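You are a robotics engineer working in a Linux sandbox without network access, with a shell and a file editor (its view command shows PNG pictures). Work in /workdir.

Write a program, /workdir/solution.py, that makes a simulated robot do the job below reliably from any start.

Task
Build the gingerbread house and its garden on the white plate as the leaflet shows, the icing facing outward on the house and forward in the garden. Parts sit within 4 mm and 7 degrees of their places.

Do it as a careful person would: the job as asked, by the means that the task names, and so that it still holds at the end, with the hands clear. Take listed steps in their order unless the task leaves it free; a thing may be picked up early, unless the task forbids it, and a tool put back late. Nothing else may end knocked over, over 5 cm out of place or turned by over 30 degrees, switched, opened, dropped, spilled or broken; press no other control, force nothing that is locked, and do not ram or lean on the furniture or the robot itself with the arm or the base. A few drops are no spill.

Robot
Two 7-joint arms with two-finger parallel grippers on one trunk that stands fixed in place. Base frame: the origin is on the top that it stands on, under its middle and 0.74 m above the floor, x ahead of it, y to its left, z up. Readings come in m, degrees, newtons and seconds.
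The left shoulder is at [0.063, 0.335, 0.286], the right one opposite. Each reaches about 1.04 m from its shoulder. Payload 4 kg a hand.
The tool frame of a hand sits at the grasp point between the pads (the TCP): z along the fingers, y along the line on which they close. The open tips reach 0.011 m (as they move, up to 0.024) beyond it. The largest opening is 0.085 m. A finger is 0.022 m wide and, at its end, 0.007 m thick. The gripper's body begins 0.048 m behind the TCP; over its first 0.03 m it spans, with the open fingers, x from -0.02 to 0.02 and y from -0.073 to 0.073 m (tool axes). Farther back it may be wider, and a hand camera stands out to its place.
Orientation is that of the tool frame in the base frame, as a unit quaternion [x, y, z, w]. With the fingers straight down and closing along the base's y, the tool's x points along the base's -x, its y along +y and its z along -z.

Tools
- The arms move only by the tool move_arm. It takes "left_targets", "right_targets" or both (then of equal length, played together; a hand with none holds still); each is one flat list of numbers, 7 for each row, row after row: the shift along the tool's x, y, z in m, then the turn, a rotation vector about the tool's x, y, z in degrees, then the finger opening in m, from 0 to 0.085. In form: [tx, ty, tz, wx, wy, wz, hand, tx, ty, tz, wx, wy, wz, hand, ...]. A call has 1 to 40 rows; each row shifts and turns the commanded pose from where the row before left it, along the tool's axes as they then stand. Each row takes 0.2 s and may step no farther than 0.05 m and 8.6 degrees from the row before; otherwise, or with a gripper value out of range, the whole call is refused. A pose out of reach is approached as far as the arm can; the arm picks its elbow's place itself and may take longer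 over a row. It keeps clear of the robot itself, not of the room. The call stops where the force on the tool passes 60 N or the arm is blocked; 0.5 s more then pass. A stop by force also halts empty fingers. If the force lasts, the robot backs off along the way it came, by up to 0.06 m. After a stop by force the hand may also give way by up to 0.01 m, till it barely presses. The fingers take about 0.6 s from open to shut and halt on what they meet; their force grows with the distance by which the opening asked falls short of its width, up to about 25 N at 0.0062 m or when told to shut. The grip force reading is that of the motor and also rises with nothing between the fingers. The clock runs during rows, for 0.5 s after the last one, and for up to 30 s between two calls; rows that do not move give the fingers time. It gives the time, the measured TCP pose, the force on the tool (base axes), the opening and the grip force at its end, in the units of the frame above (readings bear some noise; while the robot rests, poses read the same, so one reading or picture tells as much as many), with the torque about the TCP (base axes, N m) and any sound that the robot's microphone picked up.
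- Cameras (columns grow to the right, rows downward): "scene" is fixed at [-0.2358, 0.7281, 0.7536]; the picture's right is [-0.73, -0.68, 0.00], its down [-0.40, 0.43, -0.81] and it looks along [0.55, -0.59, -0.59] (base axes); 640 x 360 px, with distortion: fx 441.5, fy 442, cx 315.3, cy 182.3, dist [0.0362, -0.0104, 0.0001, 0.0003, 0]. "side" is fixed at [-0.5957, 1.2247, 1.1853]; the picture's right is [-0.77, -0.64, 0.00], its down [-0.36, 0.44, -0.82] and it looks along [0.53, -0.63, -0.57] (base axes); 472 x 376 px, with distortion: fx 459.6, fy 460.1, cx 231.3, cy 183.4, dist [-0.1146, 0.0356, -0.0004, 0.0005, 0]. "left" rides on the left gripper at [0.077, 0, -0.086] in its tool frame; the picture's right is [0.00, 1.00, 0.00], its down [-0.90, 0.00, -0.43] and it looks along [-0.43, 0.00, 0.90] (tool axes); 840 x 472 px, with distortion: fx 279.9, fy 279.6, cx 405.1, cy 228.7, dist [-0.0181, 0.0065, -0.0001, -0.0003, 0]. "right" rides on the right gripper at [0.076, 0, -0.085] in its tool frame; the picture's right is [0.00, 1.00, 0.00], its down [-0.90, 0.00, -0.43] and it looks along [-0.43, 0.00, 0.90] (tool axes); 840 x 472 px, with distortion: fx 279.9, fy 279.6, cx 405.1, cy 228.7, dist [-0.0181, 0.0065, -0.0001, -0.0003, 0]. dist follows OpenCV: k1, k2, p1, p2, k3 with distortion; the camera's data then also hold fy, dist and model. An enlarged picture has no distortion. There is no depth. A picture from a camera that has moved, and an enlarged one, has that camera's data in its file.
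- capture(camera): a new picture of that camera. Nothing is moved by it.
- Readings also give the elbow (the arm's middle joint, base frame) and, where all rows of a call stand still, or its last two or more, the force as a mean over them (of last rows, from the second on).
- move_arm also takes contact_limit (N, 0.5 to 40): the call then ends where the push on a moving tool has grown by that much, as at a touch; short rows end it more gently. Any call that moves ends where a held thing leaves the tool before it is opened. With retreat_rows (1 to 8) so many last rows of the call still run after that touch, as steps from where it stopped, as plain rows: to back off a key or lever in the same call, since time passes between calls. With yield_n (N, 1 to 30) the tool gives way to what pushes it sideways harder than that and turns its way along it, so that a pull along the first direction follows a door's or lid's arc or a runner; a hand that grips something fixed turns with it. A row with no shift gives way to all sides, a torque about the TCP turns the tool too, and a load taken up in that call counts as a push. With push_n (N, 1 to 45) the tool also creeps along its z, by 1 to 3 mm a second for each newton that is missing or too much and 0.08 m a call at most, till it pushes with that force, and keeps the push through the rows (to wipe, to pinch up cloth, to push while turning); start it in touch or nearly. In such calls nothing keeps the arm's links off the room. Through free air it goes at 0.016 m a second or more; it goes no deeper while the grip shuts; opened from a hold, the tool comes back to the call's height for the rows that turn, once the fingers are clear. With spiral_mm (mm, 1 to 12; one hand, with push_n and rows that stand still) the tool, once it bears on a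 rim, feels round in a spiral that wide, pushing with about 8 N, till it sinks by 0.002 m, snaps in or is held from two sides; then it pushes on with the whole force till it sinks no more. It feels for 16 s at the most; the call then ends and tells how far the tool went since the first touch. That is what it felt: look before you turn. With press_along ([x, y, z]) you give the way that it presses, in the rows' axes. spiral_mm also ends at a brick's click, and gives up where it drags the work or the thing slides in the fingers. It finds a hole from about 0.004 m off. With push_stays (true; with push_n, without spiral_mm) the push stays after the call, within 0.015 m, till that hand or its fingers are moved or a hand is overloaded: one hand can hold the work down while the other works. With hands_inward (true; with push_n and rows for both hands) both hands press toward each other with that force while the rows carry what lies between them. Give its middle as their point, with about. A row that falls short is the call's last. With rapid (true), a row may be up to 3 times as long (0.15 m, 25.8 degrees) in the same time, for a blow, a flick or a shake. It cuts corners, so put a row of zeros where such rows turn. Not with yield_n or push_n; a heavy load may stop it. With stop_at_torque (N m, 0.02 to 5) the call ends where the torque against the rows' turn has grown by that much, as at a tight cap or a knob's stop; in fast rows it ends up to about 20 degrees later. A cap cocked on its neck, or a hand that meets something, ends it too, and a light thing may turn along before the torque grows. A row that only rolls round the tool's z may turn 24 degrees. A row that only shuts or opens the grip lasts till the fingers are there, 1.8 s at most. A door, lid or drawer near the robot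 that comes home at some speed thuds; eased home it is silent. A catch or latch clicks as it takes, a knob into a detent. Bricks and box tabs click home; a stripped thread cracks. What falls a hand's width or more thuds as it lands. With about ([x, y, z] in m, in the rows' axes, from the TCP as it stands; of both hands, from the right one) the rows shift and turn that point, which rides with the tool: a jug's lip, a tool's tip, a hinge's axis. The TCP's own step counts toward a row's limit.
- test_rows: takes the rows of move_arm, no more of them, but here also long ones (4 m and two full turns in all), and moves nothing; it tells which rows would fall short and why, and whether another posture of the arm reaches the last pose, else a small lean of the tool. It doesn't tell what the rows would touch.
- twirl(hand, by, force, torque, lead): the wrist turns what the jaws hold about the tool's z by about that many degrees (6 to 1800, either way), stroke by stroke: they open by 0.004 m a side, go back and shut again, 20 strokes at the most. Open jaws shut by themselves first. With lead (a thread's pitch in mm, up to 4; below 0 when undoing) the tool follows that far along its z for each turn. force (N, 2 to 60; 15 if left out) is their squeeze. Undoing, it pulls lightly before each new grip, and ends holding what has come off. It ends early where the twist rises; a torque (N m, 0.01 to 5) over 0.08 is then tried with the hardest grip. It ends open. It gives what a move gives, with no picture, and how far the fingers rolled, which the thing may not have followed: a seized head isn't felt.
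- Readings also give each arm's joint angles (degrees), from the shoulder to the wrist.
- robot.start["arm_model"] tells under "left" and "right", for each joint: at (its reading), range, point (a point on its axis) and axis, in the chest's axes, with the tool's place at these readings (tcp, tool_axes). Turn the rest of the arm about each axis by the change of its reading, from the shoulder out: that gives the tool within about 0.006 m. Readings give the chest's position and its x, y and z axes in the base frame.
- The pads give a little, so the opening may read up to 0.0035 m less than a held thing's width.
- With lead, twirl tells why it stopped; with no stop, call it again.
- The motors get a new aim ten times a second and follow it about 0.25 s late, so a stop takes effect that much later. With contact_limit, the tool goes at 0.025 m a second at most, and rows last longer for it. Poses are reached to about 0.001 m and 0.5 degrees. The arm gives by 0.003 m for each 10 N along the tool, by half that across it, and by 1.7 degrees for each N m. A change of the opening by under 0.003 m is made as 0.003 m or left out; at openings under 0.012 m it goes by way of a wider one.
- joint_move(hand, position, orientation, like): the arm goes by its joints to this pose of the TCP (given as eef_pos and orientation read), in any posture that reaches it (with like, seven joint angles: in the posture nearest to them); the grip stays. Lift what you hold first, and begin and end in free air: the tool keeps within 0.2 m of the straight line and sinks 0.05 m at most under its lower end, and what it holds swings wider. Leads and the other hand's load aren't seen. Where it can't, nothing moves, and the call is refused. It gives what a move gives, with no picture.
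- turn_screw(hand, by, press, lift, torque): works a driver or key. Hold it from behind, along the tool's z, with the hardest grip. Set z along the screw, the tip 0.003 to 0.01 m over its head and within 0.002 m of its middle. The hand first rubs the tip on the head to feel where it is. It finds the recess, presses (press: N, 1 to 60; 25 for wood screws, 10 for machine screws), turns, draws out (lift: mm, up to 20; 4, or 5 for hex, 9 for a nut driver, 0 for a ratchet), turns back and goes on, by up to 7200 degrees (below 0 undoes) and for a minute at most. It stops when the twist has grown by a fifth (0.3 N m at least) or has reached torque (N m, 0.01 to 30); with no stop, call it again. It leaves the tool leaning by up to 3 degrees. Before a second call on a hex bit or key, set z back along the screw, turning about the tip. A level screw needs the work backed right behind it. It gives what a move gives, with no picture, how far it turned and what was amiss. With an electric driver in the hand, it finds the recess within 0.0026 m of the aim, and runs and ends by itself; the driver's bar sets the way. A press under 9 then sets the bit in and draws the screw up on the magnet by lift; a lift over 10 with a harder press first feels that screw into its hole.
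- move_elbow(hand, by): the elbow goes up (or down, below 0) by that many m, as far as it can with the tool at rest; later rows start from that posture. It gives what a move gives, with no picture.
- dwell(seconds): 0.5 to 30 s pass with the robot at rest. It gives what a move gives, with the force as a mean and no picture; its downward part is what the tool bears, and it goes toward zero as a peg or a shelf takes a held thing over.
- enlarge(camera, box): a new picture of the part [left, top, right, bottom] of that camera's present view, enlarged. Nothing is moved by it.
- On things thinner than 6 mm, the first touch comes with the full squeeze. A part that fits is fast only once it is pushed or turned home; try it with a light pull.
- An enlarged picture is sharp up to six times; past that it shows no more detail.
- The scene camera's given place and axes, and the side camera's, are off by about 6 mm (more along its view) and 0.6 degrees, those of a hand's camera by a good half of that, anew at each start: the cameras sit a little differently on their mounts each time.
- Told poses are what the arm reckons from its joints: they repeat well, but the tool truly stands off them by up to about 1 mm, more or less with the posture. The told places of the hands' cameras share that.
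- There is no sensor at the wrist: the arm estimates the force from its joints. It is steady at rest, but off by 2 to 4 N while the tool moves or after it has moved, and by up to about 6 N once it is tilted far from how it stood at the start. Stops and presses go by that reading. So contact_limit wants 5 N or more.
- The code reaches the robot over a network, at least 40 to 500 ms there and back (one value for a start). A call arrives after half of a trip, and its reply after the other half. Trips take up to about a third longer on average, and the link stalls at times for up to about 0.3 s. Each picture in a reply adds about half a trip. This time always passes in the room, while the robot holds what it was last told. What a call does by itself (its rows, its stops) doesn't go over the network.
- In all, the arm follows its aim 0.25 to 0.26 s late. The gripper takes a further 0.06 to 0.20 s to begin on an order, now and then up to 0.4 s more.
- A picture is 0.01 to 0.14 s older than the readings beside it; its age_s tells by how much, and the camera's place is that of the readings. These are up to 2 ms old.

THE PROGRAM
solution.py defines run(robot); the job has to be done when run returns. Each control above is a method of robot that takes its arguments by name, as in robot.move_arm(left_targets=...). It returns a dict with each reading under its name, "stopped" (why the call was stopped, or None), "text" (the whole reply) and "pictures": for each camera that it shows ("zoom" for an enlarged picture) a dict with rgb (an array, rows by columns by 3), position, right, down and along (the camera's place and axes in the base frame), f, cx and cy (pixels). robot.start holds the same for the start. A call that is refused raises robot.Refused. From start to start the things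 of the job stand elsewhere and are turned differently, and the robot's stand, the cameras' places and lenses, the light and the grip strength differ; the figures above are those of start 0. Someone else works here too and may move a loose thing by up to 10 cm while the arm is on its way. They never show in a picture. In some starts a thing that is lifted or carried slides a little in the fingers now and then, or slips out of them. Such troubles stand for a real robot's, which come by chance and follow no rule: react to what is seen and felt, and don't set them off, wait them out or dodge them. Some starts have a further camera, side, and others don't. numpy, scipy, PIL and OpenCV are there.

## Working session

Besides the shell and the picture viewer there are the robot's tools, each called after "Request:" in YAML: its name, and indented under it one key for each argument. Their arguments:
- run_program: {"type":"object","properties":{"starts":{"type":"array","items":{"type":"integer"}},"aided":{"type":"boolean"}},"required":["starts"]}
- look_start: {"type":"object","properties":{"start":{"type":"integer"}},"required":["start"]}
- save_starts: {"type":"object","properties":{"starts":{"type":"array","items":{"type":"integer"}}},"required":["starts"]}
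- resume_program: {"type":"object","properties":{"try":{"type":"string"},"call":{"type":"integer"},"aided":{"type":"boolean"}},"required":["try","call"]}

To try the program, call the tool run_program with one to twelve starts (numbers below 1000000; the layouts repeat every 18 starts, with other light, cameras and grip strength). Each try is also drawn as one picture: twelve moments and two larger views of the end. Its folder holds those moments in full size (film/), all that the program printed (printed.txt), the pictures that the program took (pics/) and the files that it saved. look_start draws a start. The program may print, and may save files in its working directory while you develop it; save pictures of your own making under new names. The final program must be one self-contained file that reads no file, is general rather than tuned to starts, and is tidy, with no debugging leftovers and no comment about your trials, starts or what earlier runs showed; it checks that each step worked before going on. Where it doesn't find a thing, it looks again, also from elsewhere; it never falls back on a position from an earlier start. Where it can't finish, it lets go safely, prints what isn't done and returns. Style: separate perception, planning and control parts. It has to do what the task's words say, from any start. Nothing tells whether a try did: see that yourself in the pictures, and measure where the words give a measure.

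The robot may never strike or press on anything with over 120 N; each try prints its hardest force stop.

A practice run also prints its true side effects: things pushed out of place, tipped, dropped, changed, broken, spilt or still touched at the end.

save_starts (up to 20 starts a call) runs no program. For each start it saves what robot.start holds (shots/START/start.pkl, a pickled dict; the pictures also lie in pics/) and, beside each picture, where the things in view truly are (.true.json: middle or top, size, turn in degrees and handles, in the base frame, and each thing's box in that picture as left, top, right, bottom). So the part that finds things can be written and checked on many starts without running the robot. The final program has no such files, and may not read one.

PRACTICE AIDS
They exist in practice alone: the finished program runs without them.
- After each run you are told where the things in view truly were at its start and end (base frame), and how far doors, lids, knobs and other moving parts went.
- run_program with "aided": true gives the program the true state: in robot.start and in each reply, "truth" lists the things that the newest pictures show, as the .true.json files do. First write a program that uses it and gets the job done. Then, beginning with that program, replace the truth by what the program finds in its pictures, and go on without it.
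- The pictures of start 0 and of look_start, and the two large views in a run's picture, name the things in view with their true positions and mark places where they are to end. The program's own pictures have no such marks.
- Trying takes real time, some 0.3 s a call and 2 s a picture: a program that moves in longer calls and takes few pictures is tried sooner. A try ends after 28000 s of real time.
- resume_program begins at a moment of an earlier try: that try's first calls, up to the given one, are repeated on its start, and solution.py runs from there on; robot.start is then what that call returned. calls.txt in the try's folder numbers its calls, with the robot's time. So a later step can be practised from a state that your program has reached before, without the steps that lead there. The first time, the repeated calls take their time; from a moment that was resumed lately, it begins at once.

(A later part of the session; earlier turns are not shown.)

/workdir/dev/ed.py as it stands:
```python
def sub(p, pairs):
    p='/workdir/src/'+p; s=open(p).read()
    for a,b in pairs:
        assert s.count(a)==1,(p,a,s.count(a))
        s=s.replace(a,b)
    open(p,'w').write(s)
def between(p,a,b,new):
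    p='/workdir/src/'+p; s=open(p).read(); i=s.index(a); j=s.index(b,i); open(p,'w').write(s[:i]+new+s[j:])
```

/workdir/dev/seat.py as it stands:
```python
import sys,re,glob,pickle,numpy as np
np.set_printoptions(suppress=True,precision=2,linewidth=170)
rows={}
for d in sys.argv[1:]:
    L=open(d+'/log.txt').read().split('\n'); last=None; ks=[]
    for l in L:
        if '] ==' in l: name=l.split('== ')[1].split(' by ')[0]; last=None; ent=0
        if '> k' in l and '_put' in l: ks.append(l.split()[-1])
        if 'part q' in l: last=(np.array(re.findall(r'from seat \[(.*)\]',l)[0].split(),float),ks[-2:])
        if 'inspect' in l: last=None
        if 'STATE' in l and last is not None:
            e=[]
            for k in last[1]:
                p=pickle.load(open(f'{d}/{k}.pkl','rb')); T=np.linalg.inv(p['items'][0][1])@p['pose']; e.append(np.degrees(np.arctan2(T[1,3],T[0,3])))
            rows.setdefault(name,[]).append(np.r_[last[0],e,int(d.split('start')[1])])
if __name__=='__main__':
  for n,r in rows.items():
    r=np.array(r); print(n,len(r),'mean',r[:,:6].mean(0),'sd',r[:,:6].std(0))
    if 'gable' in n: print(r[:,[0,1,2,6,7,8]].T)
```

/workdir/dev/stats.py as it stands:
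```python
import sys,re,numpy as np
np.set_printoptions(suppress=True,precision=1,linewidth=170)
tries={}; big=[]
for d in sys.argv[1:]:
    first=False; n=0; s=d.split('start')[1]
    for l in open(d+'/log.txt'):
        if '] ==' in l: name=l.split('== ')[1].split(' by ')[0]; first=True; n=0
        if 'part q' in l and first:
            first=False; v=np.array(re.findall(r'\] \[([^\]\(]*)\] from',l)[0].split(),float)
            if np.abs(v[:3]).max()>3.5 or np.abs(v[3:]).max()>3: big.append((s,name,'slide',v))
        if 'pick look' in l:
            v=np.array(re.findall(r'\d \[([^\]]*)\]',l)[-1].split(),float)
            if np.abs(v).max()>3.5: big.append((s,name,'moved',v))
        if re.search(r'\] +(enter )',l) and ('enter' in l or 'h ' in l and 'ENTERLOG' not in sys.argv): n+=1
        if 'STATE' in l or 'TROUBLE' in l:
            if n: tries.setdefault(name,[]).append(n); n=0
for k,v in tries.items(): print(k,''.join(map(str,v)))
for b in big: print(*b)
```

Request:
run_program:
  starts: [48,49,50,51,52,53,54,59,60,61,64,65]

```text
start 48: the program ran to its end; ended at 1290 s after 790 calls; force stops 0; side effects: none; picture: runs/018_start48/film.png
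truly, at the start (base frame, m): building plate middle [0.324, -0.04, 0.008], turned -98.0 degrees; door gable middle [0.368, 0.334, 0.063], turned -90.0 degrees; window gable middle [0.443, 0.334, 0.063], turned -90.0 degrees; side wall biscuit middle [0.299, 0.334, 0.037], turned -90.0 degrees; side wall biscuit middle [0.234, 0.334, 0.037], turned -90.0 degrees; biscuit tree middle [0.41, -0.264, 0.043], turned -87.0 degrees; biscuit tree middle [0.414, -0.349, 0.043], turned -87.0 degrees; gingerbread man middle [0.418, -0.434, 0.04], turned -87.0 degrees; biscuit fence middle [0.232, -0.277, 0.026], turned -87.0 degrees; biscuit fence middle [0.316, -0.273, 0.026], turned -87.0 degrees; roof biscuit middle [0.411, 0.199, 0.016], turned -90.0 degrees; roof biscuit middle [0.267, 0.199, 0.016], turned -90.0 degrees; candy stick middle [0.284, -0.45, 0.021], turned -87.0 degrees; red lollipop middle [0.368, -0.377, 0.014], turned 72.0 degrees; yellow lollipop middle [0.246, -0.376, 0.042], turned -87.0 degrees; yellow t-shirt middle [0.589, -0.02, 0.04], its own corners (two of the hem, then the upper outer ends) [[0.508, -0.015, 0.007], [0.584, 0.003, 0.006], [0.605, -0.118, 0.006], [0.528, 0.053, 0.008]], the middle of its top edge [0.681, -0.073, 0.007], 17% lying open
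truly, at the end (base frame, m): building plate middle [0.325, -0.04, 0.008], turned -98.0 degrees; door gable middle [0.305, -0.037, 0.063], turned -99.0 degrees; window gable middle [0.4, -0.051, 0.063], turned 82.0 degrees; side wall biscuit middle [0.359, 0.002, 0.037], turned 172.0 degrees; side wall biscuit middle [0.346, -0.09, 0.037], turned -8.0 degrees; biscuit tree middle [0.387, 0.048, 0.043], turned -97.0 degrees; biscuit tree middle [0.359, -0.142, 0.043], turned -98.0 degrees; gingerbread man middle [0.246, -0.029, 0.04], turned -98.0 degrees; biscuit fence middle [0.237, -0.101, 0.026], turned -99.0 degrees; biscuit fence middle [0.258, 0.044, 0.026], turned -98.0 degrees; roof biscuit middle [0.346, -0.082, 0.099], turned 81.0 degrees; roof biscuit middle [0.358, -0.007, 0.099], turned -99.0 degrees; candy stick middle [0.353, -0.044, 0.126], turned -99.0 degrees; red lollipop middle [0.319, 0.06, 0.042], turned -33.0 degrees; yellow lollipop middle [0.29, -0.134, 0.042], turned 38.0 degrees
The house and its garden are built.

start 49: the program ran to its end; ended at 1085 s after 540 calls; force stops 0; side effects: gb tree0 broken; picture: runs/018_start49/film.png
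truly, at the start (base frame, m): building plate middle [0.271, -0.059, 0.008], turned 2.0 degrees; door gable middle [0.318, 0.334, 0.063], turned -90.0 degrees; window gable middle [0.393, 0.334, 0.063], turned -90.0 degrees; side wall biscuit middle [0.249, 0.334, 0.037], turned -90.0 degrees; side wall biscuit middle [0.184, 0.334, 0.037], turned -90.0 degrees; biscuit tree middle [0.382, -0.277, 0.043], turned -95.0 degrees; biscuit tree middle [0.374, -0.361, 0.043], turned -95.0 degrees; gingerbread man middle [0.367, -0.446, 0.04], turned -95.0 degrees; biscuit fence middle [0.204, -0.266, 0.026], turned -95.0 degrees; biscuit fence middle [0.288, -0.273, 0.026], turned -95.0 degrees; roof biscuit middle [0.361, 0.199, 0.016], turned -90.0 degrees; roof biscuit middle [0.217, 0.199, 0.016], turned -90.0 degrees; candy stick middle [0.233, -0.444, 0.021], turned -95.0 degrees; red lollipop middle [0.315, -0.345, 0.013], turned -119.0 degrees; yellow lollipop middle [0.205, -0.366, 0.042], turned -95.0 degrees; yellow t-shirt middle [0.539, -0.02, 0.04], its own corners (two of the hem, then the upper outer ends) [[0.458, -0.015, 0.007], [0.534, 0.003, 0.006], [0.555, -0.118, 0.006], [0.478, 0.053, 0.008]], the middle of its top edge [0.631, -0.073, 0.007], 17% lying open
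truly, at the end (base frame, m): building plate middle [0.271, -0.059, 0.008], turned 2.0 degrees; door gable middle [0.272, -0.078, 0.063], turned 2.0 degrees; window gable middle [0.268, 0.017, 0.063], turned -178.0 degrees; side wall biscuit middle [0.223, -0.032, 0.037], turned -88.0 degrees; side wall biscuit middle [0.316, -0.029, 0.037], turned 92.0 degrees; biscuit tree middle [9.249, -8.753, -60.702], turned 1.0 degrees; biscuit tree middle [0.364, -0.006, 0.043], turned 1.0 degrees; gingerbread man middle [0.367, -0.446, 0.04], turned -95.0 degrees; biscuit fence middle [0.204, -0.266, 0.026], turned -95.0 degrees; biscuit fence middle [0.288, -0.273, 0.026], turned -95.0 degrees; roof biscuit middle [0.308, -0.029, 0.099], turned -178.0 degrees; roof biscuit middle [0.232, -0.032, 0.099], turned 2.0 degrees; candy stick middle [0.27, -0.03, 0.126], turned 2.0 degrees; red lollipop middle [0.316, -0.345, 0.014], turned -119.0 degrees; yellow lollipop middle [0.205, -0.366, 0.042], turned -95.0 degrees; leaflet middle [0.552, 0.358, 0.133], turned -91.0 degrees
Setback: the tree is not seen in the fingers
Setback: the tree is not seen in the fingers
Setback: the tree is not seen in the fingers
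Setback: the tree is not seen in the fingers
Setback: the tree is not seen in the fingers
Not done: tree, yellow lollipop, red lollipop, fence, fence, gingerbread man

start 50: the program ran to its end; ended at 1275 s after 816 calls; force stops 0; side effects: none; picture: runs/018_start50/film.png
truly, at the start (base frame, m): building plate middle [0.249, -0.051, 0.008], turned -90.0 degrees; door gable middle [0.368, 0.334, 0.063], turned -90.0 degrees; window gable middle [0.443, 0.334, 0.063], turned -90.0 degrees; side wall biscuit middle [0.299, 0.334, 0.037], turned -90.0 degrees; side wall biscuit middle [0.234, 0.334, 0.037], turned -90.0 degrees; biscuit tree middle [0.385, -0.26, 0.043], turned -90.0 degrees; biscuit tree middle [0.385, -0.345, 0.043], turned -90.0 degrees; gingerbread man middle [0.386, -0.43, 0.04], turned -90.0 degrees; biscuit fence middle [0.206, -0.266, 0.026], turned -90.0 degrees; biscuit fence middle [0.291, -0.265, 0.026], turned -90.0 degrees; roof biscuit middle [0.411, 0.199, 0.016], turned -90.0 degrees; roof biscuit middle [0.267, 0.199, 0.016], turned -90.0 degrees; candy stick middle [0.252, -0.44, 0.021], turned -90.0 degrees; red lollipop middle [0.351, -0.316, 0.013], turned -136.0 degrees; yellow lollipop middle [0.217, -0.366, 0.042], turned -90.0 degrees; yellow t-shirt middle [0.589, -0.02, 0.04], its own corners (two of the hem, then the upper outer ends) [[0.508, -0.015, 0.007], [0.584, 0.003, 0.006], [0.605, -0.118, 0.006], [0.528, 0.053, 0.008]], the middle of its top edge [0.681, -0.073, 0.007], 17% lying open
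truly, at the end (base frame, m): building plate middle [0.249, -0.051, 0.008], turned -90.0 degrees; door gable middle [0.229, -0.052, 0.063], turned -90.0 degrees; window gable middle [0.325, -0.051, 0.063], turned 90.0 degrees; side wall biscuit middle [0.277, -0.005, 0.037], turned 180.0 degrees; side wall biscuit middle [0.277, -0.098, 0.037], turned 0.0 degrees; biscuit tree middle [0.298, -0.147, 0.043], turned -89.0 degrees; biscuit tree middle [0.298, 0.044, 0.043], turned -89.0 degrees; gingerbread man middle [0.17, -0.051, 0.04], turned -90.0 degrees; biscuit fence middle [0.172, -0.125, 0.026], turned -90.0 degrees; biscuit fence middle [0.172, 0.022, 0.026], turned -90.0 degrees; roof biscuit middle [0.277, -0.09, 0.099], turned 90.0 degrees; roof biscuit middle [0.277, -0.013, 0.099], turned -90.0 degrees; candy stick middle [0.278, -0.052, 0.126], turned -90.0 degrees; red lollipop middle [0.23, 0.049, 0.042], turned 49.0 degrees; yellow lollipop middle [0.227, -0.15, 0.042], turned 140.0 degrees; leaflet middle [0.59, 0.36, 0.133], turned -90.0 degrees
The house and its garden are built.

start 51: the program ran to its end; ended at 1526 s after 910 calls; force stops 0; side effects: none; picture: runs/018_start51/film.png
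truly, at the start (base frame, m): building plate middle [0.278, -0.076, 0.008], turned 12.0 degrees; door gable middle [0.368, 0.284, 0.063], turned -90.0 degrees; window gable middle [0.443, 0.284, 0.063], turned -90.0 degrees; side wall biscuit middle [0.299, 0.284, 0.037], turned -90.0 degrees; side wall biscuit middle [0.234, 0.284, 0.037], turned -90.0 degrees; biscuit tree middle [0.428, -0.313, 0.043], turned -88.0 degrees; biscuit tree middle [0.431, -0.398, 0.043], turned -88.0 degrees; gingerbread man middle [0.433, -0.483, 0.04], turned -88.0 degrees; biscuit fence middle [0.249, -0.324, 0.026], turned -88.0 degrees; biscuit fence middle [0.334, -0.321, 0.026], turned -88.0 degrees; roof biscuit middle [0.411, 0.149, 0.016], turned -90.0 degrees; roof biscuit middle [0.267, 0.149, 0.016], turned -90.0 degrees; candy stick middle [0.3, -0.497, 0.021], turned -88.0 degrees; red lollipop middle [0.388, -0.429, 0.014], turned 60.0 degrees; yellow lollipop middle [0.263, -0.424, 0.042], turned -88.0 degrees; yellow t-shirt middle [0.589, -0.07, 0.04], its own corners (two of the hem, then the upper outer ends) [[0.508, -0.065, 0.007], [0.584, -0.047, 0.006], [0.605, -0.168, 0.006], [0.528, 0.003, 0.008]], the middle of its top edge [0.681, -0.123, 0.007], 17% lying open
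truly, at the end (base frame, m): building plate middle [0.278, -0.075, 0.008], turned 12.0 degrees; door gable middle [0.282, -0.095, 0.063], turned 12.0 degrees; window gable middle [0.262, -0.001, 0.063], turned -168.0 degrees; side wall biscuit middle [0.227, -0.057, 0.037], turned -78.0 degrees; side wall biscuit middle [0.318, -0.038, 0.037], turned 102.0 degrees; biscuit tree middle [0.174, -0.048, 0.043], turned 12.0 degrees; biscuit tree middle [0.361, -0.008, 0.043], turned 10.0 degrees; gingerbread man middle [0.434, -0.483, 0.04], turned -88.0 degrees; biscuit fence middle [0.223, -0.167, 0.026], turned 12.0 degrees; biscuit fence middle [0.366, -0.136, 0.026], turned 12.0 degrees; roof biscuit middle [0.235, -0.057, 0.099], turned 12.0 degrees; roof biscuit middle [0.309, -0.04, 0.099], turned -168.0 degrees; candy stick middle [0.272, -0.049, 0.126], turned 12.0 degrees; red lollipop middle [0.187, -0.115, 0.042], turned 15.0 degrees; yellow lollipop middle [0.38, -0.075, 0.042], turned -30.0 degrees; blue biscuit tray middle [0.337, -0.401, 0.01], turned -88.0 degrees
Setback: the plate is not where it was
Setback: the plate is not where it was
Setback: the plate is not where it was
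Setback: the plate is not where it was
Setback: the plate is not where it was
Not done: gingerbread man

start 52: the program ran to its end; ended at 1723 s after 886 calls; force stops 0; side effects: none; picture: runs/018_start52/film.png
truly, at the start (base frame, m): building plate middle [0.266, 0.011, 0.008], turned -68.0 degrees; door gable middle [0.368, 0.384, 0.063], turned -90.0 degrees; window gable middle [0.443, 0.384, 0.063], turned -90.0 degrees; side wall biscuit middle [0.299, 0.384, 0.037], turned -90.0 degrees; side wall biscuit middle [0.234, 0.384, 0.037], turned -90.0 degrees; biscuit tree middle [0.399, -0.239, 0.043], turned -96.0 degrees; biscuit tree middle [0.391, -0.323, 0.043], turned -96.0 degrees; gingerbread man middle [0.382, -0.408, 0.04], turned -96.0 degrees; biscuit fence middle [0.221, -0.225, 0.026], turned -96.0 degrees; biscuit fence middle [0.306, -0.234, 0.026], turned -96.0 degrees; roof biscuit middle [0.411, 0.249, 0.016], turned -90.0 degrees; roof biscuit middle [0.267, 0.249, 0.016], turned -90.0 degrees; candy stick middle [0.248, -0.404, 0.021], turned -96.0 degrees; red lollipop middle [0.278, -0.371, 0.014], turned -91.0 degrees; yellow lollipop middle [0.221, -0.326, 0.042], turned -96.0 degrees; yellow t-shirt middle [0.589, 0.03, 0.04], its own corners (two of the hem, then the upper outer ends) [[0.508, 0.035, 0.007], [0.584, 0.053, 0.006], [0.605, -0.068, 0.006], [0.528, 0.103, 0.008]], the middle of its top edge [0.681, -0.023, 0.007], 17% lying open
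truly, at the end (base frame, m): building plate middle [0.267, 0.012, 0.008], turned -68.0 degrees; door gable middle [0.248, 0.004, 0.063], turned -68.0 degrees; window gable middle [0.337, 0.04, 0.063], turned 112.0 degrees; side wall biscuit middle [0.309, -0.021, 0.037], turned 22.0 degrees; side wall biscuit middle [0.276, 0.066, 0.037], turned -158.0 degrees; biscuit tree middle [0.277, 0.119, 0.043], turned -67.0 degrees; biscuit tree middle [0.347, -0.059, 0.043], turned -68.0 degrees; gingerbread man middle [0.193, -0.018, 0.04], turned -68.0 degrees; biscuit fence middle [0.221, -0.084, 0.026], turned -68.0 degrees; biscuit fence middle [0.167, 0.05, 0.026], turned -68.0 degrees; roof biscuit middle [0.307, -0.013, 0.099], turned 112.0 degrees; roof biscuit middle [0.278, 0.058, 0.099], turned -68.0 degrees; candy stick middle [0.294, 0.023, 0.126], turned -68.0 degrees; red lollipop middle [0.212, 0.096, 0.042], turned 79.0 degrees; yellow lollipop middle [0.285, -0.087, 0.042], turned -102.0 degrees; leaflet middle [0.601, 0.411, 0.133], turned -91.0 degrees
Setback: the plate is not where it was
The house and its garden are built.

start 53: the program ran to its end; ended at 1212 s after 735 calls; force stops 0; side effects: none; picture: runs/018_start53/film.png
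truly, at the start (base frame, m): building plate middle [0.268, 0.017, 0.008], turned -23.0 degrees; door gable middle [0.368, 0.384, 0.063], turned -90.0 degrees; window gable middle [0.443, 0.384, 0.063], turned -90.0 degrees; side wall biscuit middle [0.299, 0.384, 0.037], turned -90.0 degrees; side wall biscuit middle [0.234, 0.384, 0.037], turned -90.0 degrees; biscuit tree middle [0.421, -0.221, 0.043], turned -93.0 degrees; biscuit tree middle [0.417, -0.306, 0.043], turned -93.0 degrees; gingerbread man middle [0.413, -0.391, 0.04], turned -93.0 degrees; biscuit fence middle [0.243, -0.218, 0.026], turned -93.0 degrees; biscuit fence middle [0.328, -0.222, 0.026], turned -93.0 degrees; roof biscuit middle [0.411, 0.249, 0.016], turned -90.0 degrees; roof biscuit middle [0.267, 0.249, 0.016], turned -90.0 degrees; candy stick middle [0.279, -0.395, 0.021], turned -93.0 degrees; red lollipop middle [0.3, -0.329, 0.014], turned -40.0 degrees; yellow lollipop middle [0.248, -0.318, 0.042], turned -93.0 degrees; yellow t-shirt middle [0.589, 0.03, 0.04], its own corners (two of the hem, then the upper outer ends) [[0.508, 0.035, 0.007], [0.584, 0.053, 0.006], [0.605, -0.068, 0.006], [0.528, 0.103, 0.008]], the middle of its top edge [0.681, -0.023, 0.007], 17% lying open
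truly, at the end (base frame, m): building plate middle [0.268, 0.017, 0.008], turned -23.0 degrees; door gable middle [0.26, -0.001, 0.063], turned -23.0 degrees; window gable middle [0.298, 0.087, 0.063], turned 156.0 degrees; side wall biscuit middle [0.322, 0.025, 0.037], turned 66.0 degrees; side wall biscuit middle [0.237, 0.062, 0.037], turned -113.0 degrees; biscuit tree middle [0.199, 0.1, 0.043], turned -24.0 degrees; biscuit tree middle [0.375, 0.024, 0.043], turned -24.0 degrees; gingerbread man middle [0.237, -0.056, 0.04], turned -24.0 degrees; biscuit fence middle [0.304, -0.084, 0.026], turned -23.0 degrees; biscuit fence middle [0.17, -0.025, 0.026], turned -23.0 degrees; roof biscuit middle [0.244, 0.058, 0.099], turned -23.0 degrees; roof biscuit middle [0.315, 0.028, 0.099], turned 157.0 degrees; candy stick middle [0.279, 0.043, 0.126], turned -23.0 degrees; red lollipop middle [0.17, 0.038, 0.042], turned -10.0 degrees; yellow lollipop middle [0.35, -0.04, 0.042], turned -111.0 degrees; leaflet middle [0.59, 0.41, 0.133], turned -90.0 degrees
The house and its garden are built.

start 54: the program ran to its end; ended at 1401 s after 903 calls; force stops 0; side effects: none; picture: runs/018_start54/film.png
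truly, at the start (base frame, m): building plate middle [0.184, -0.012, 0.008], turned -90.0 degrees; door gable middle [0.318, 0.384, 0.063], turned -90.0 degrees; window gable middle [0.393, 0.384, 0.063], turned -90.0 degrees; side wall biscuit middle [0.249, 0.384, 0.037], turned -90.0 degrees; side wall biscuit middle [0.184, 0.384, 0.037], turned -90.0 degrees; biscuit tree middle [0.373, -0.221, 0.043], turned -90.0 degrees; biscuit tree middle [0.373, -0.306, 0.043], turned -90.0 degrees; gingerbread man middle [0.374, -0.391, 0.04], turned -90.0 degrees; biscuit fence middle [0.194, -0.227, 0.026], turned -90.0 degrees; biscuit fence middle [0.279, -0.227, 0.026], turned -90.0 degrees; roof biscuit middle [0.361, 0.249, 0.016], turned -90.0 degrees; roof biscuit middle [0.217, 0.249, 0.016], turned -90.0 degrees; candy stick middle [0.24, -0.402, 0.021], turned -90.0 degrees; red lollipop middle [0.336, -0.347, 0.014], turned 131.0 degrees; yellow lollipop middle [0.205, -0.327, 0.042], turned -90.0 degrees; yellow t-shirt middle [0.539, 0.03, 0.04], its own corners (two of the hem, then the upper outer ends) [[0.458, 0.035, 0.007], [0.534, 0.053, 0.006], [0.555, -0.068, 0.006], [0.478, 0.103, 0.008]], the middle of its top edge [0.631, -0.023, 0.007], 17% lying open
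truly, at the end (base frame, m): building plate middle [0.184, -0.012, 0.008], turned -90.0 degrees; door gable middle [0.165, -0.012, 0.063], turned -90.0 degrees; window gable middle [0.26, -0.013, 0.063], turned 90.0 degrees; side wall biscuit middle [0.213, 0.034, 0.037], turned 180.0 degrees; side wall biscuit middle [0.212, -0.059, 0.037], turned 0.0 degrees; biscuit tree middle [0.232, -0.109, 0.043], turned -91.0 degrees; biscuit tree middle [0.234, 0.083, 0.043], turned -89.0 degrees; gingerbread man middle [0.105, -0.012, 0.04], turned -90.0 degrees; biscuit fence middle [0.106, -0.085, 0.026], turned -91.0 degrees; biscuit fence middle [0.107, 0.062, 0.026], turned -90.0 degrees; roof biscuit middle [0.212, -0.05, 0.099], turned 89.0 degrees; roof biscuit middle [0.212, 0.026, 0.099], turned -91.0 degrees; candy stick middle [0.213, -0.012, 0.126], turned -91.0 degrees; red lollipop middle [0.166, 0.089, 0.041], turned 48.0 degrees; yellow lollipop middle [0.164, -0.11, 0.042], turned 165.0 degrees; leaflet middle [0.54, 0.41, 0.133], turned -90.0 degrees
Setback: the fingers did not get hold of the red lollipop
The house and its garden are built.

start 59: the program ran to its end; ended at 1326 s after 780 calls; force stops 0; side effects: none; picture: runs/018_start59/film.png
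truly, at the start (base frame, m): building plate middle [0.317, 0.014, 0.008], turned -91.0 degrees; door gable middle [0.368, 0.384, 0.063], turned -90.0 degrees; window gable middle [0.443, 0.384, 0.063], turned -90.0 degrees; side wall biscuit middle [0.299, 0.384, 0.037], turned -90.0 degrees; side wall biscuit middle [0.234, 0.384, 0.037], turned -90.0 degrees; biscuit tree middle [0.419, -0.261, 0.043], turned -103.0 degrees; biscuit tree middle [0.4, -0.343, 0.043], turned -103.0 degrees; gingerbread man middle [0.382, -0.426, 0.04], turned -103.0 degrees; biscuit fence middle [0.243, -0.226, 0.026], turned -103.0 degrees; biscuit fence middle [0.326, -0.245, 0.026], turned -103.0 degrees; roof biscuit middle [0.411, 0.249, 0.016], turned -90.0 degrees; roof biscuit middle [0.267, 0.249, 0.016], turned -90.0 degrees; candy stick middle [0.249, -0.407, 0.021], turned -103.0 degrees; red lollipop middle [0.287, -0.263, 0.014], turned 24.0 degrees; yellow lollipop middle [0.231, -0.326, 0.042], turned -103.0 degrees; yellow t-shirt middle [0.589, 0.03, 0.04], its own corners (two of the hem, then the upper outer ends) [[0.508, 0.035, 0.007], [0.584, 0.053, 0.006], [0.605, -0.068, 0.006], [0.528, 0.103, 0.008]], the middle of its top edge [0.681, -0.023, 0.007], 17% lying open
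truly, at the end (base frame, m): building plate middle [0.317, 0.014, 0.008], turned -91.0 degrees; door gable middle [0.297, 0.014, 0.063], turned -91.0 degrees; window gable middle [0.393, 0.013, 0.063], turned 89.0 degrees; side wall biscuit middle [0.344, -0.033, 0.037], turned 0.0 degrees; side wall biscuit middle [0.346, 0.06, 0.037], turned 179.0 degrees; biscuit tree middle [0.367, 0.109, 0.043], turned -89.0 degrees; biscuit tree middle [0.365, -0.083, 0.043], turned -91.0 degrees; gingerbread man middle [0.238, 0.014, 0.04], turned -90.0 degrees; biscuit fence middle [0.238, -0.059, 0.026], turned -91.0 degrees; biscuit fence middle [0.24, 0.087, 0.026], turned -91.0 degrees; roof biscuit middle [0.344, -0.025, 0.099], turned 89.0 degrees; roof biscuit middle [0.345, 0.051, 0.099], turned -91.0 degrees; candy stick middle [0.344, 0.013, 0.126], turned -91.0 degrees; red lollipop middle [0.298, 0.112, 0.042], turned 17.0 degrees; yellow lollipop middle [0.296, -0.084, 0.042], turned -108.0 degrees; leaflet middle [0.59, 0.41, 0.133], turned -90.0 degrees
The house and its garden are built.

start 60: the program ran to its end; ended at 1443 s after 884 calls; force stops 0; side effects: none; picture: runs/018_start60/film.png
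truly, at the start (base frame, m): building plate middle [0.299, -0.039, 0.008], turned -2.0 degrees; door gable middle [0.368, 0.334, 0.063], turned -90.0 degrees; window gable middle [0.443, 0.334, 0.063], turned -90.0 degrees; side wall biscuit middle [0.299, 0.334, 0.037], turned -90.0 degrees; side wall biscuit middle [0.234, 0.334, 0.037], turned -90.0 degrees; biscuit tree middle [0.391, -0.259, 0.043], turned -89.0 degrees; biscuit tree middle [0.392, -0.344, 0.043], turned -89.0 degrees; gingerbread man middle [0.393, -0.429, 0.04], turned -89.0 degrees; biscuit fence middle [0.213, -0.266, 0.026], turned -89.0 degrees; biscuit fence middle [0.298, -0.265, 0.026], turned -89.0 degrees; roof biscuit middle [0.411, 0.199, 0.016], turned -90.0 degrees; roof biscuit middle [0.267, 0.199, 0.016], turned -90.0 degrees; candy stick middle [0.259, -0.44, 0.021], turned -89.0 degrees; red lollipop middle [0.265, -0.4, 0.014], turned 99.0 degrees; yellow lollipop middle [0.224, -0.366, 0.042], turned -89.0 degrees; yellow t-shirt middle [0.589, -0.02, 0.04], its own corners (two of the hem, then the upper outer ends) [[0.508, -0.015, 0.007], [0.584, 0.003, 0.006], [0.605, -0.118, 0.006], [0.528, 0.053, 0.008]], the middle of its top edge [0.681, -0.073, 0.007], 17% lying open
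truly, at the end (base frame, m): building plate middle [0.299, -0.039, 0.008], turned -2.0 degrees; door gable middle [0.299, -0.059, 0.063], turned -2.0 degrees; window gable middle [0.302, 0.036, 0.063], turned 178.0 degrees; side wall biscuit middle [0.346, -0.013, 0.037], turned 88.0 degrees; side wall biscuit middle [0.254, -0.01, 0.037], turned -92.0 degrees; biscuit tree middle [0.205, 0.013, 0.043], turned -4.0 degrees; biscuit tree middle [0.397, 0.006, 0.043], turned -3.0 degrees; gingerbread man middle [0.296, -0.119, 0.04], turned -3.0 degrees; biscuit fence middle [0.223, -0.115, 0.026], turned -2.0 degrees; biscuit fence middle [0.369, -0.12, 0.026], turned -2.0 degrees; roof biscuit middle [0.339, -0.013, 0.099], turned 178.0 degrees; roof biscuit middle [0.262, -0.009, 0.099], turned -2.0 degrees; candy stick middle [0.301, -0.011, 0.126], turned -2.0 degrees; red lollipop middle [0.2, -0.056, 0.042], turned 33.0 degrees; yellow lollipop middle [0.396, -0.063, 0.042], turned -135.0 degrees; leaflet middle [0.59, 0.36, 0.133], turned -90.0 degrees
Setback: the roof is not where it was
The house and its garden are built.

start 61: the program ran to its end; ended at 1458 s after 944 calls; force stops 0; side effects: none; picture: runs/018_start61/film.png
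truly, at the start (base frame, m): building plate middle [0.264, -0.049, 0.008], turned -91.0 degrees; door gable middle [0.318, 0.334, 0.063], turned -90.0 degrees; window gable middle [0.393, 0.334, 0.063], turned -90.0 degrees; side wall biscuit middle [0.249, 0.334, 0.037], turned -90.0 degrees; side wall biscuit middle [0.184, 0.334, 0.037], turned -90.0 degrees; biscuit tree middle [0.38, -0.26, 0.043], turned -92.0 degrees; biscuit tree middle [0.377, -0.345, 0.043], turned -92.0 degrees; gingerbread man middle [0.375, -0.43, 0.04], turned -92.0 degrees; biscuit fence middle [0.201, -0.26, 0.026], turned -92.0 degrees; biscuit fence middle [0.286, -0.262, 0.026], turned -92.0 degrees; roof biscuit middle [0.361, 0.199, 0.016], turned -90.0 degrees; roof biscuit middle [0.217, 0.199, 0.016], turned -90.0 degrees; candy stick middle [0.241, -0.436, 0.021], turned -92.0 degrees; red lollipop middle [0.34, -0.295, 0.014], turned 62.0 degrees; yellow lollipop middle [0.208, -0.36, 0.042], turned -92.0 degrees; yellow t-shirt middle [0.539, -0.02, 0.04], its own corners (two of the hem, then the upper outer ends) [[0.458, -0.015, 0.007], [0.534, 0.003, 0.006], [0.555, -0.118, 0.006], [0.478, 0.053, 0.008]], the middle of its top edge [0.631, -0.073, 0.007], 17% lying open
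truly, at the end (base frame, m): building plate middle [0.264, -0.049, 0.008], turned -91.0 degrees; door gable middle [0.244, -0.048, 0.063], turned -91.0 degrees; window gable middle [0.34, -0.05, 0.063], turned 89.0 degrees; side wall biscuit middle [0.291, -0.096, 0.037], turned -1.0 degrees; side wall biscuit middle [0.293, -0.003, 0.037], turned 179.0 degrees; biscuit tree middle [0.315, 0.046, 0.043], turned -90.0 degrees; biscuit tree middle [0.311, -0.145, 0.043], turned -90.0 degrees; gingerbread man middle [0.184, -0.047, 0.04], turned -91.0 degrees; biscuit fence middle [0.188, 0.026, 0.026], turned -91.0 degrees; biscuit fence middle [0.185, -0.121, 0.026], turned -91.0 degrees; roof biscuit middle [0.293, -0.011, 0.099], turned -91.0 degrees; roof biscuit middle [0.291, -0.087, 0.099], turned -91.0 degrees; candy stick middle [0.291, -0.049, 0.126], turned 89.0 degrees; red lollipop middle [0.246, 0.05, 0.042], turned 70.0 degrees; yellow lollipop middle [0.242, -0.147, 0.042], turned 150.0 degrees; leaflet middle [0.54, 0.36, 0.133], turned -90.0 degrees
Setback: the door gable does not go into its place
The house and its garden are built.

start 64: the program ran to its end; ended at 1292 s after 739 calls; force stops 0; side effects: gb tree0 broken; picture: runs/018_start64/film.png
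truly, at the start (base frame, m): building plate middle [0.23, -0.028, 0.008], turned 91.0 degrees; door gable middle [0.318, 0.334, 0.063], turned -90.0 degrees; window gable middle [0.393, 0.334, 0.063], turned -90.0 degrees; side wall biscuit middle [0.249, 0.334, 0.037], turned -90.0 degrees; side wall biscuit middle [0.184, 0.334, 0.037], turned -90.0 degrees; biscuit tree middle [0.383, -0.281, 0.043], turned -94.0 degrees; biscuit tree middle [0.377, -0.366, 0.043], turned -94.0 degrees; gingerbread man middle [0.372, -0.45, 0.04], turned -94.0 degrees; biscuit fence middle [0.204, -0.274, 0.026], turned -94.0 degrees; biscuit fence middle [0.289, -0.28, 0.026], turned -94.0 degrees; roof biscuit middle [0.361, 0.199, 0.016], turned -90.0 degrees; roof biscuit middle [0.217, 0.199, 0.016], turned -90.0 degrees; candy stick middle [0.238, -0.452, 0.021], turned -94.0 degrees; red lollipop middle [0.253, -0.3, 0.014], turned -148.0 degrees; yellow lollipop middle [0.208, -0.375, 0.042], turned -94.0 degrees; yellow t-shirt middle [0.539, -0.02, 0.04], its own corners (two of the hem, then the upper outer ends) [[0.458, -0.015, 0.007], [0.534, 0.003, 0.006], [0.555, -0.118, 0.006], [0.478, 0.053, 0.008]], the middle of its top edge [0.631, -0.073, 0.007], 17% lying open
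truly, at the end (base frame, m): building plate middle [0.23, -0.028, 0.008], turned 91.0 degrees; door gable middle [0.25, -0.027, 0.063], turned 91.0 degrees; window gable middle [0.154, -0.029, 0.063], turned -89.0 degrees; side wall biscuit middle [0.2, 0.018, 0.037], turned -179.0 degrees; side wall biscuit middle [0.202, -0.075, 0.037], turned 1.0 degrees; biscuit tree middle [9.25, -8.757, -60.702], turned 91.0 degrees; biscuit tree middle [0.179, 0.067, 0.043], turned 91.0 degrees; gingerbread man middle [0.372, -0.451, 0.04], turned -94.0 degrees; biscuit fence middle [0.204, -0.275, 0.026], turned -94.0 degrees; biscuit fence middle [0.289, -0.281, 0.026], turned -94.0 degrees; roof biscuit middle [0.203, -0.067, 0.099], turned 91.0 degrees; roof biscuit middle [0.201, 0.01, 0.099], turned -89.0 degrees; candy stick middle [0.202, -0.028, 0.126], turned -89.0 degrees; red lollipop middle [0.253, -0.301, 0.014], turned -147.0 degrees; yellow lollipop middle [0.207, -0.376, 0.042], turned -94.0 degrees; leaflet middle [0.547, 0.356, 0.133], turned -90.0 degrees
Setback: the door gable does not go into its place
Setback: the tree is not seen in the fingers
Setback: the tree is not seen in the fingers
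Setback: the tree is not seen in the fingers
Setback: the tree is not seen in the fingers
Not done: tree, yellow lollipop, red lollipop, fence, fence, gingerbread man

start 65: the program ran to its end; ended at 1373 s after 799 calls; force stops 0; side effects: none; picture: runs/018_start65/film.png
truly, at the start (base frame, m): building plate middle [0.211, -0.05, 0.008], turned 102.0 degrees; door gable middle [0.318, 0.334, 0.063], turned -90.0 degrees; window gable middle [0.393, 0.334, 0.063], turned -90.0 degrees; side wall biscuit middle [0.249, 0.334, 0.037], turned -90.0 degrees; side wall biscuit middle [0.184, 0.334, 0.037], turned -90.0 degrees; biscuit tree middle [0.381, -0.274, 0.043], turned -90.0 degrees; biscuit tree middle [0.38, -0.359, 0.043], turned -90.0 degrees; gingerbread man middle [0.38, -0.444, 0.04], turned -90.0 degrees; biscuit fence middle [0.202, -0.278, 0.026], turned -90.0 degrees; biscuit fence middle [0.287, -0.278, 0.026], turned -90.0 degrees; roof biscuit middle [0.361, 0.199, 0.016], turned -90.0 degrees; roof biscuit middle [0.217, 0.199, 0.016], turned -90.0 degrees; candy stick middle [0.246, -0.453, 0.021], turned -90.0 degrees; red lollipop middle [0.341, -0.355, 0.014], turned 138.0 degrees; yellow lollipop middle [0.211, -0.378, 0.042], turned -90.0 degrees; yellow t-shirt middle [0.539, -0.02, 0.04], its own corners (two of the hem, then the upper outer ends) [[0.458, -0.015, 0.007], [0.534, 0.003, 0.006], [0.555, -0.118, 0.006], [0.478, 0.053, 0.008]], the middle of its top edge [0.631, -0.073, 0.007], 17% lying open
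truly, at the end (base frame, m): building plate middle [0.211, -0.05, 0.008], turned 102.0 degrees; door gable middle [0.23, -0.045, 0.063], turned 102.0 degrees; window gable middle [0.137, -0.066, 0.063], turned -78.0 degrees; side wall biscuit middle [0.174, -0.01, 0.037], turned -167.0 degrees; side wall biscuit middle [0.194, -0.101, 0.037], turned 13.0 degrees; biscuit tree middle [0.184, -0.153, 0.043], turned 101.0 degrees; biscuit tree middle [0.143, 0.034, 0.043], turned 104.0 degrees; gingerbread man middle [0.289, -0.033, 0.04], turned 103.0 degrees; biscuit fence middle [0.272, 0.038, 0.026], turned 102.0 degrees; biscuit fence middle [0.303, -0.104, 0.026], turned 102.0 degrees; roof biscuit middle [0.193, -0.093, 0.099], turned 102.0 degrees; roof biscuit middle [0.175, -0.018, 0.099], turned -78.0 degrees; candy stick middle [0.185, -0.055, 0.126], turned -78.0 degrees; red lollipop middle [0.253, -0.14, 0.042], turned -105.0 degrees; yellow lollipop middle [0.21, 0.05, 0.042], turned -114.0 degrees; leaflet middle [0.54, 0.36, 0.133], turned -90.0 degrees
The house and its garden are built.
```

```bash
cd /workdir
for s in 49 64; do echo == $s; awk '/== tree/{c++} /TROUBLE the tree/{print; exit} c' runs/018_start$s/log.txt | grep -E "==|grip|TROUBLE|pick look|lifted|at grasp|STOP|TEXT|> k.*pick" | sed 's/  */ /g' | cut -c1-120 | tail -16; grep "found tree" runs/018_start$s/log.txt | head -2 | sed 's/  */ /g'; done; python3 dev/stats.py runs/018_*
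```

```text
== 49
[ 745 c379] grip 8.2 -> 7.2 0.0 N
[ 747 c380] grip 6.3 -> 7.2 1.8 N
[ 749 c381] grip 6.3 -> 6.8 3.6 N
[ 754 c383] lifted gap 6.8 force 3.9
[ 798 c411] == tree by right cost 2.9
[ 805 c415] > k116_pick
[ 805 c415] pick look q 0.87 n 137 [ 0.95 -0.31 0. 0.09 -0. -1.04]
[ 808 c417] > k117_pick
[ 808 c417] pick look q 0.80 n 129 [ 0.08 0.16 0.01 0.15 -0.01 -0.15]
[ 812 c419] at grasp [ 0.41 0.67 0.27 -0.01 -0.29 0.24]
[ 813 c420] grip 8.2 -> 7.6 0.1 N
[ 815 c421] grip 6.7 -> 7.2 0.0 N
[ 817 c422] grip 6.3 -> 7.2 2.2 N
[ 820 c423] grip 6.3 -> 6.8 4.6 N
[ 824 c425] lifted gap 7.2 force 4.1
[ 854 c448] TROUBLE the tree is not seen in the fingers
[ 119 c37] found tree [ 384.65 -276.46 42.05] -94.97 q 0.75 True
[ 119 c37] found tree [ 377.05 -361.32 42.04] -95.25 q 0.74 True
== 64
[ 905 c538] grip 8.2 -> 7.2 0.1 N
[ 906 c539] grip 6.3 -> 6.7 0.6 N
[ 908 c540] grip 6.1 -> 6.7 3.1 N
[ 913 c542] lifted gap 6.7 force 3.3
[ 964 c577] == tree by left cost 3.3
[ 984 c585] > k184_pick
[ 984 c585] pick look q 0.91 n 127 [ 0.08 -1.11 0. 0.17 0. 0.1 ]
[ 986 c587] > k185_pick
[ 986 c587] pick look q 0.91 n 127 [ 1.88 0.25 0.01 0.12 -0.01 -0.01]
[ 990 c589] at grasp [-0.01 -0.13 -0.08 -0.25 0.06 -0.14]
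[ 992 c590] grip 8.2 -> 8.4 0.1 N
[ 994 c591] grip 7.5 -> 6.7 0.2 N
[ 996 c592] grip 6.1 -> 7.2 2.7 N
[ 998 c593] grip 6.1 -> 6.7 3.7 N
[1002 c595] lifted gap 6.7 force 4.0
[1073 c648] TROUBLE the tree is not seen in the fingers
[ 90 c37] found tree [ 384.38 -281.15 42.06] -92.98 q 0.77 True
[ 90 c37] found tree [ 379.38 -366.11 42.06] -93.24 q 0.72 True
window gable 115131322142
side wall 111121111111111111111111
door gable 111125311991
roof 111211111111111111111111
candy stick 311111111411
tree 21112121111121112112514
yellow lollipop 11311111111
red lollipop 1111111111
fence 41211212113111321111
gingerbread man 121131111
50 yellow lollipop slide [-1.3  0.9  0.7  0.8  5.  -0.3]
51 yellow lollipop slide [ 1.6  1.3  1.3 -3.7 -1.6  0.2]
53 yellow lollipop slide [-2.3  1.5  0.8  3.3  5.8 -0.2]
54 yellow lollipop slide [-0.3 -0.5  0.5  0.4 -5.7  0.1]
60 tree slide [-0.2 -1.9 -0.7 -0.4 -0.2 -3.5]
60 yellow lollipop slide [-3.2 -3.6  0.7 -6.9 -2.3 -0.2]
60 yellow lollipop slide [-3.   1.  -0.   5.2  5.   0. ]
61 yellow lollipop slide [-0.1  1.9 -2.   4.7  2.5 -0. ]
65 yellow lollipop moved [-0.1 -0.1  0.  -0.  -0.   5.5]
```

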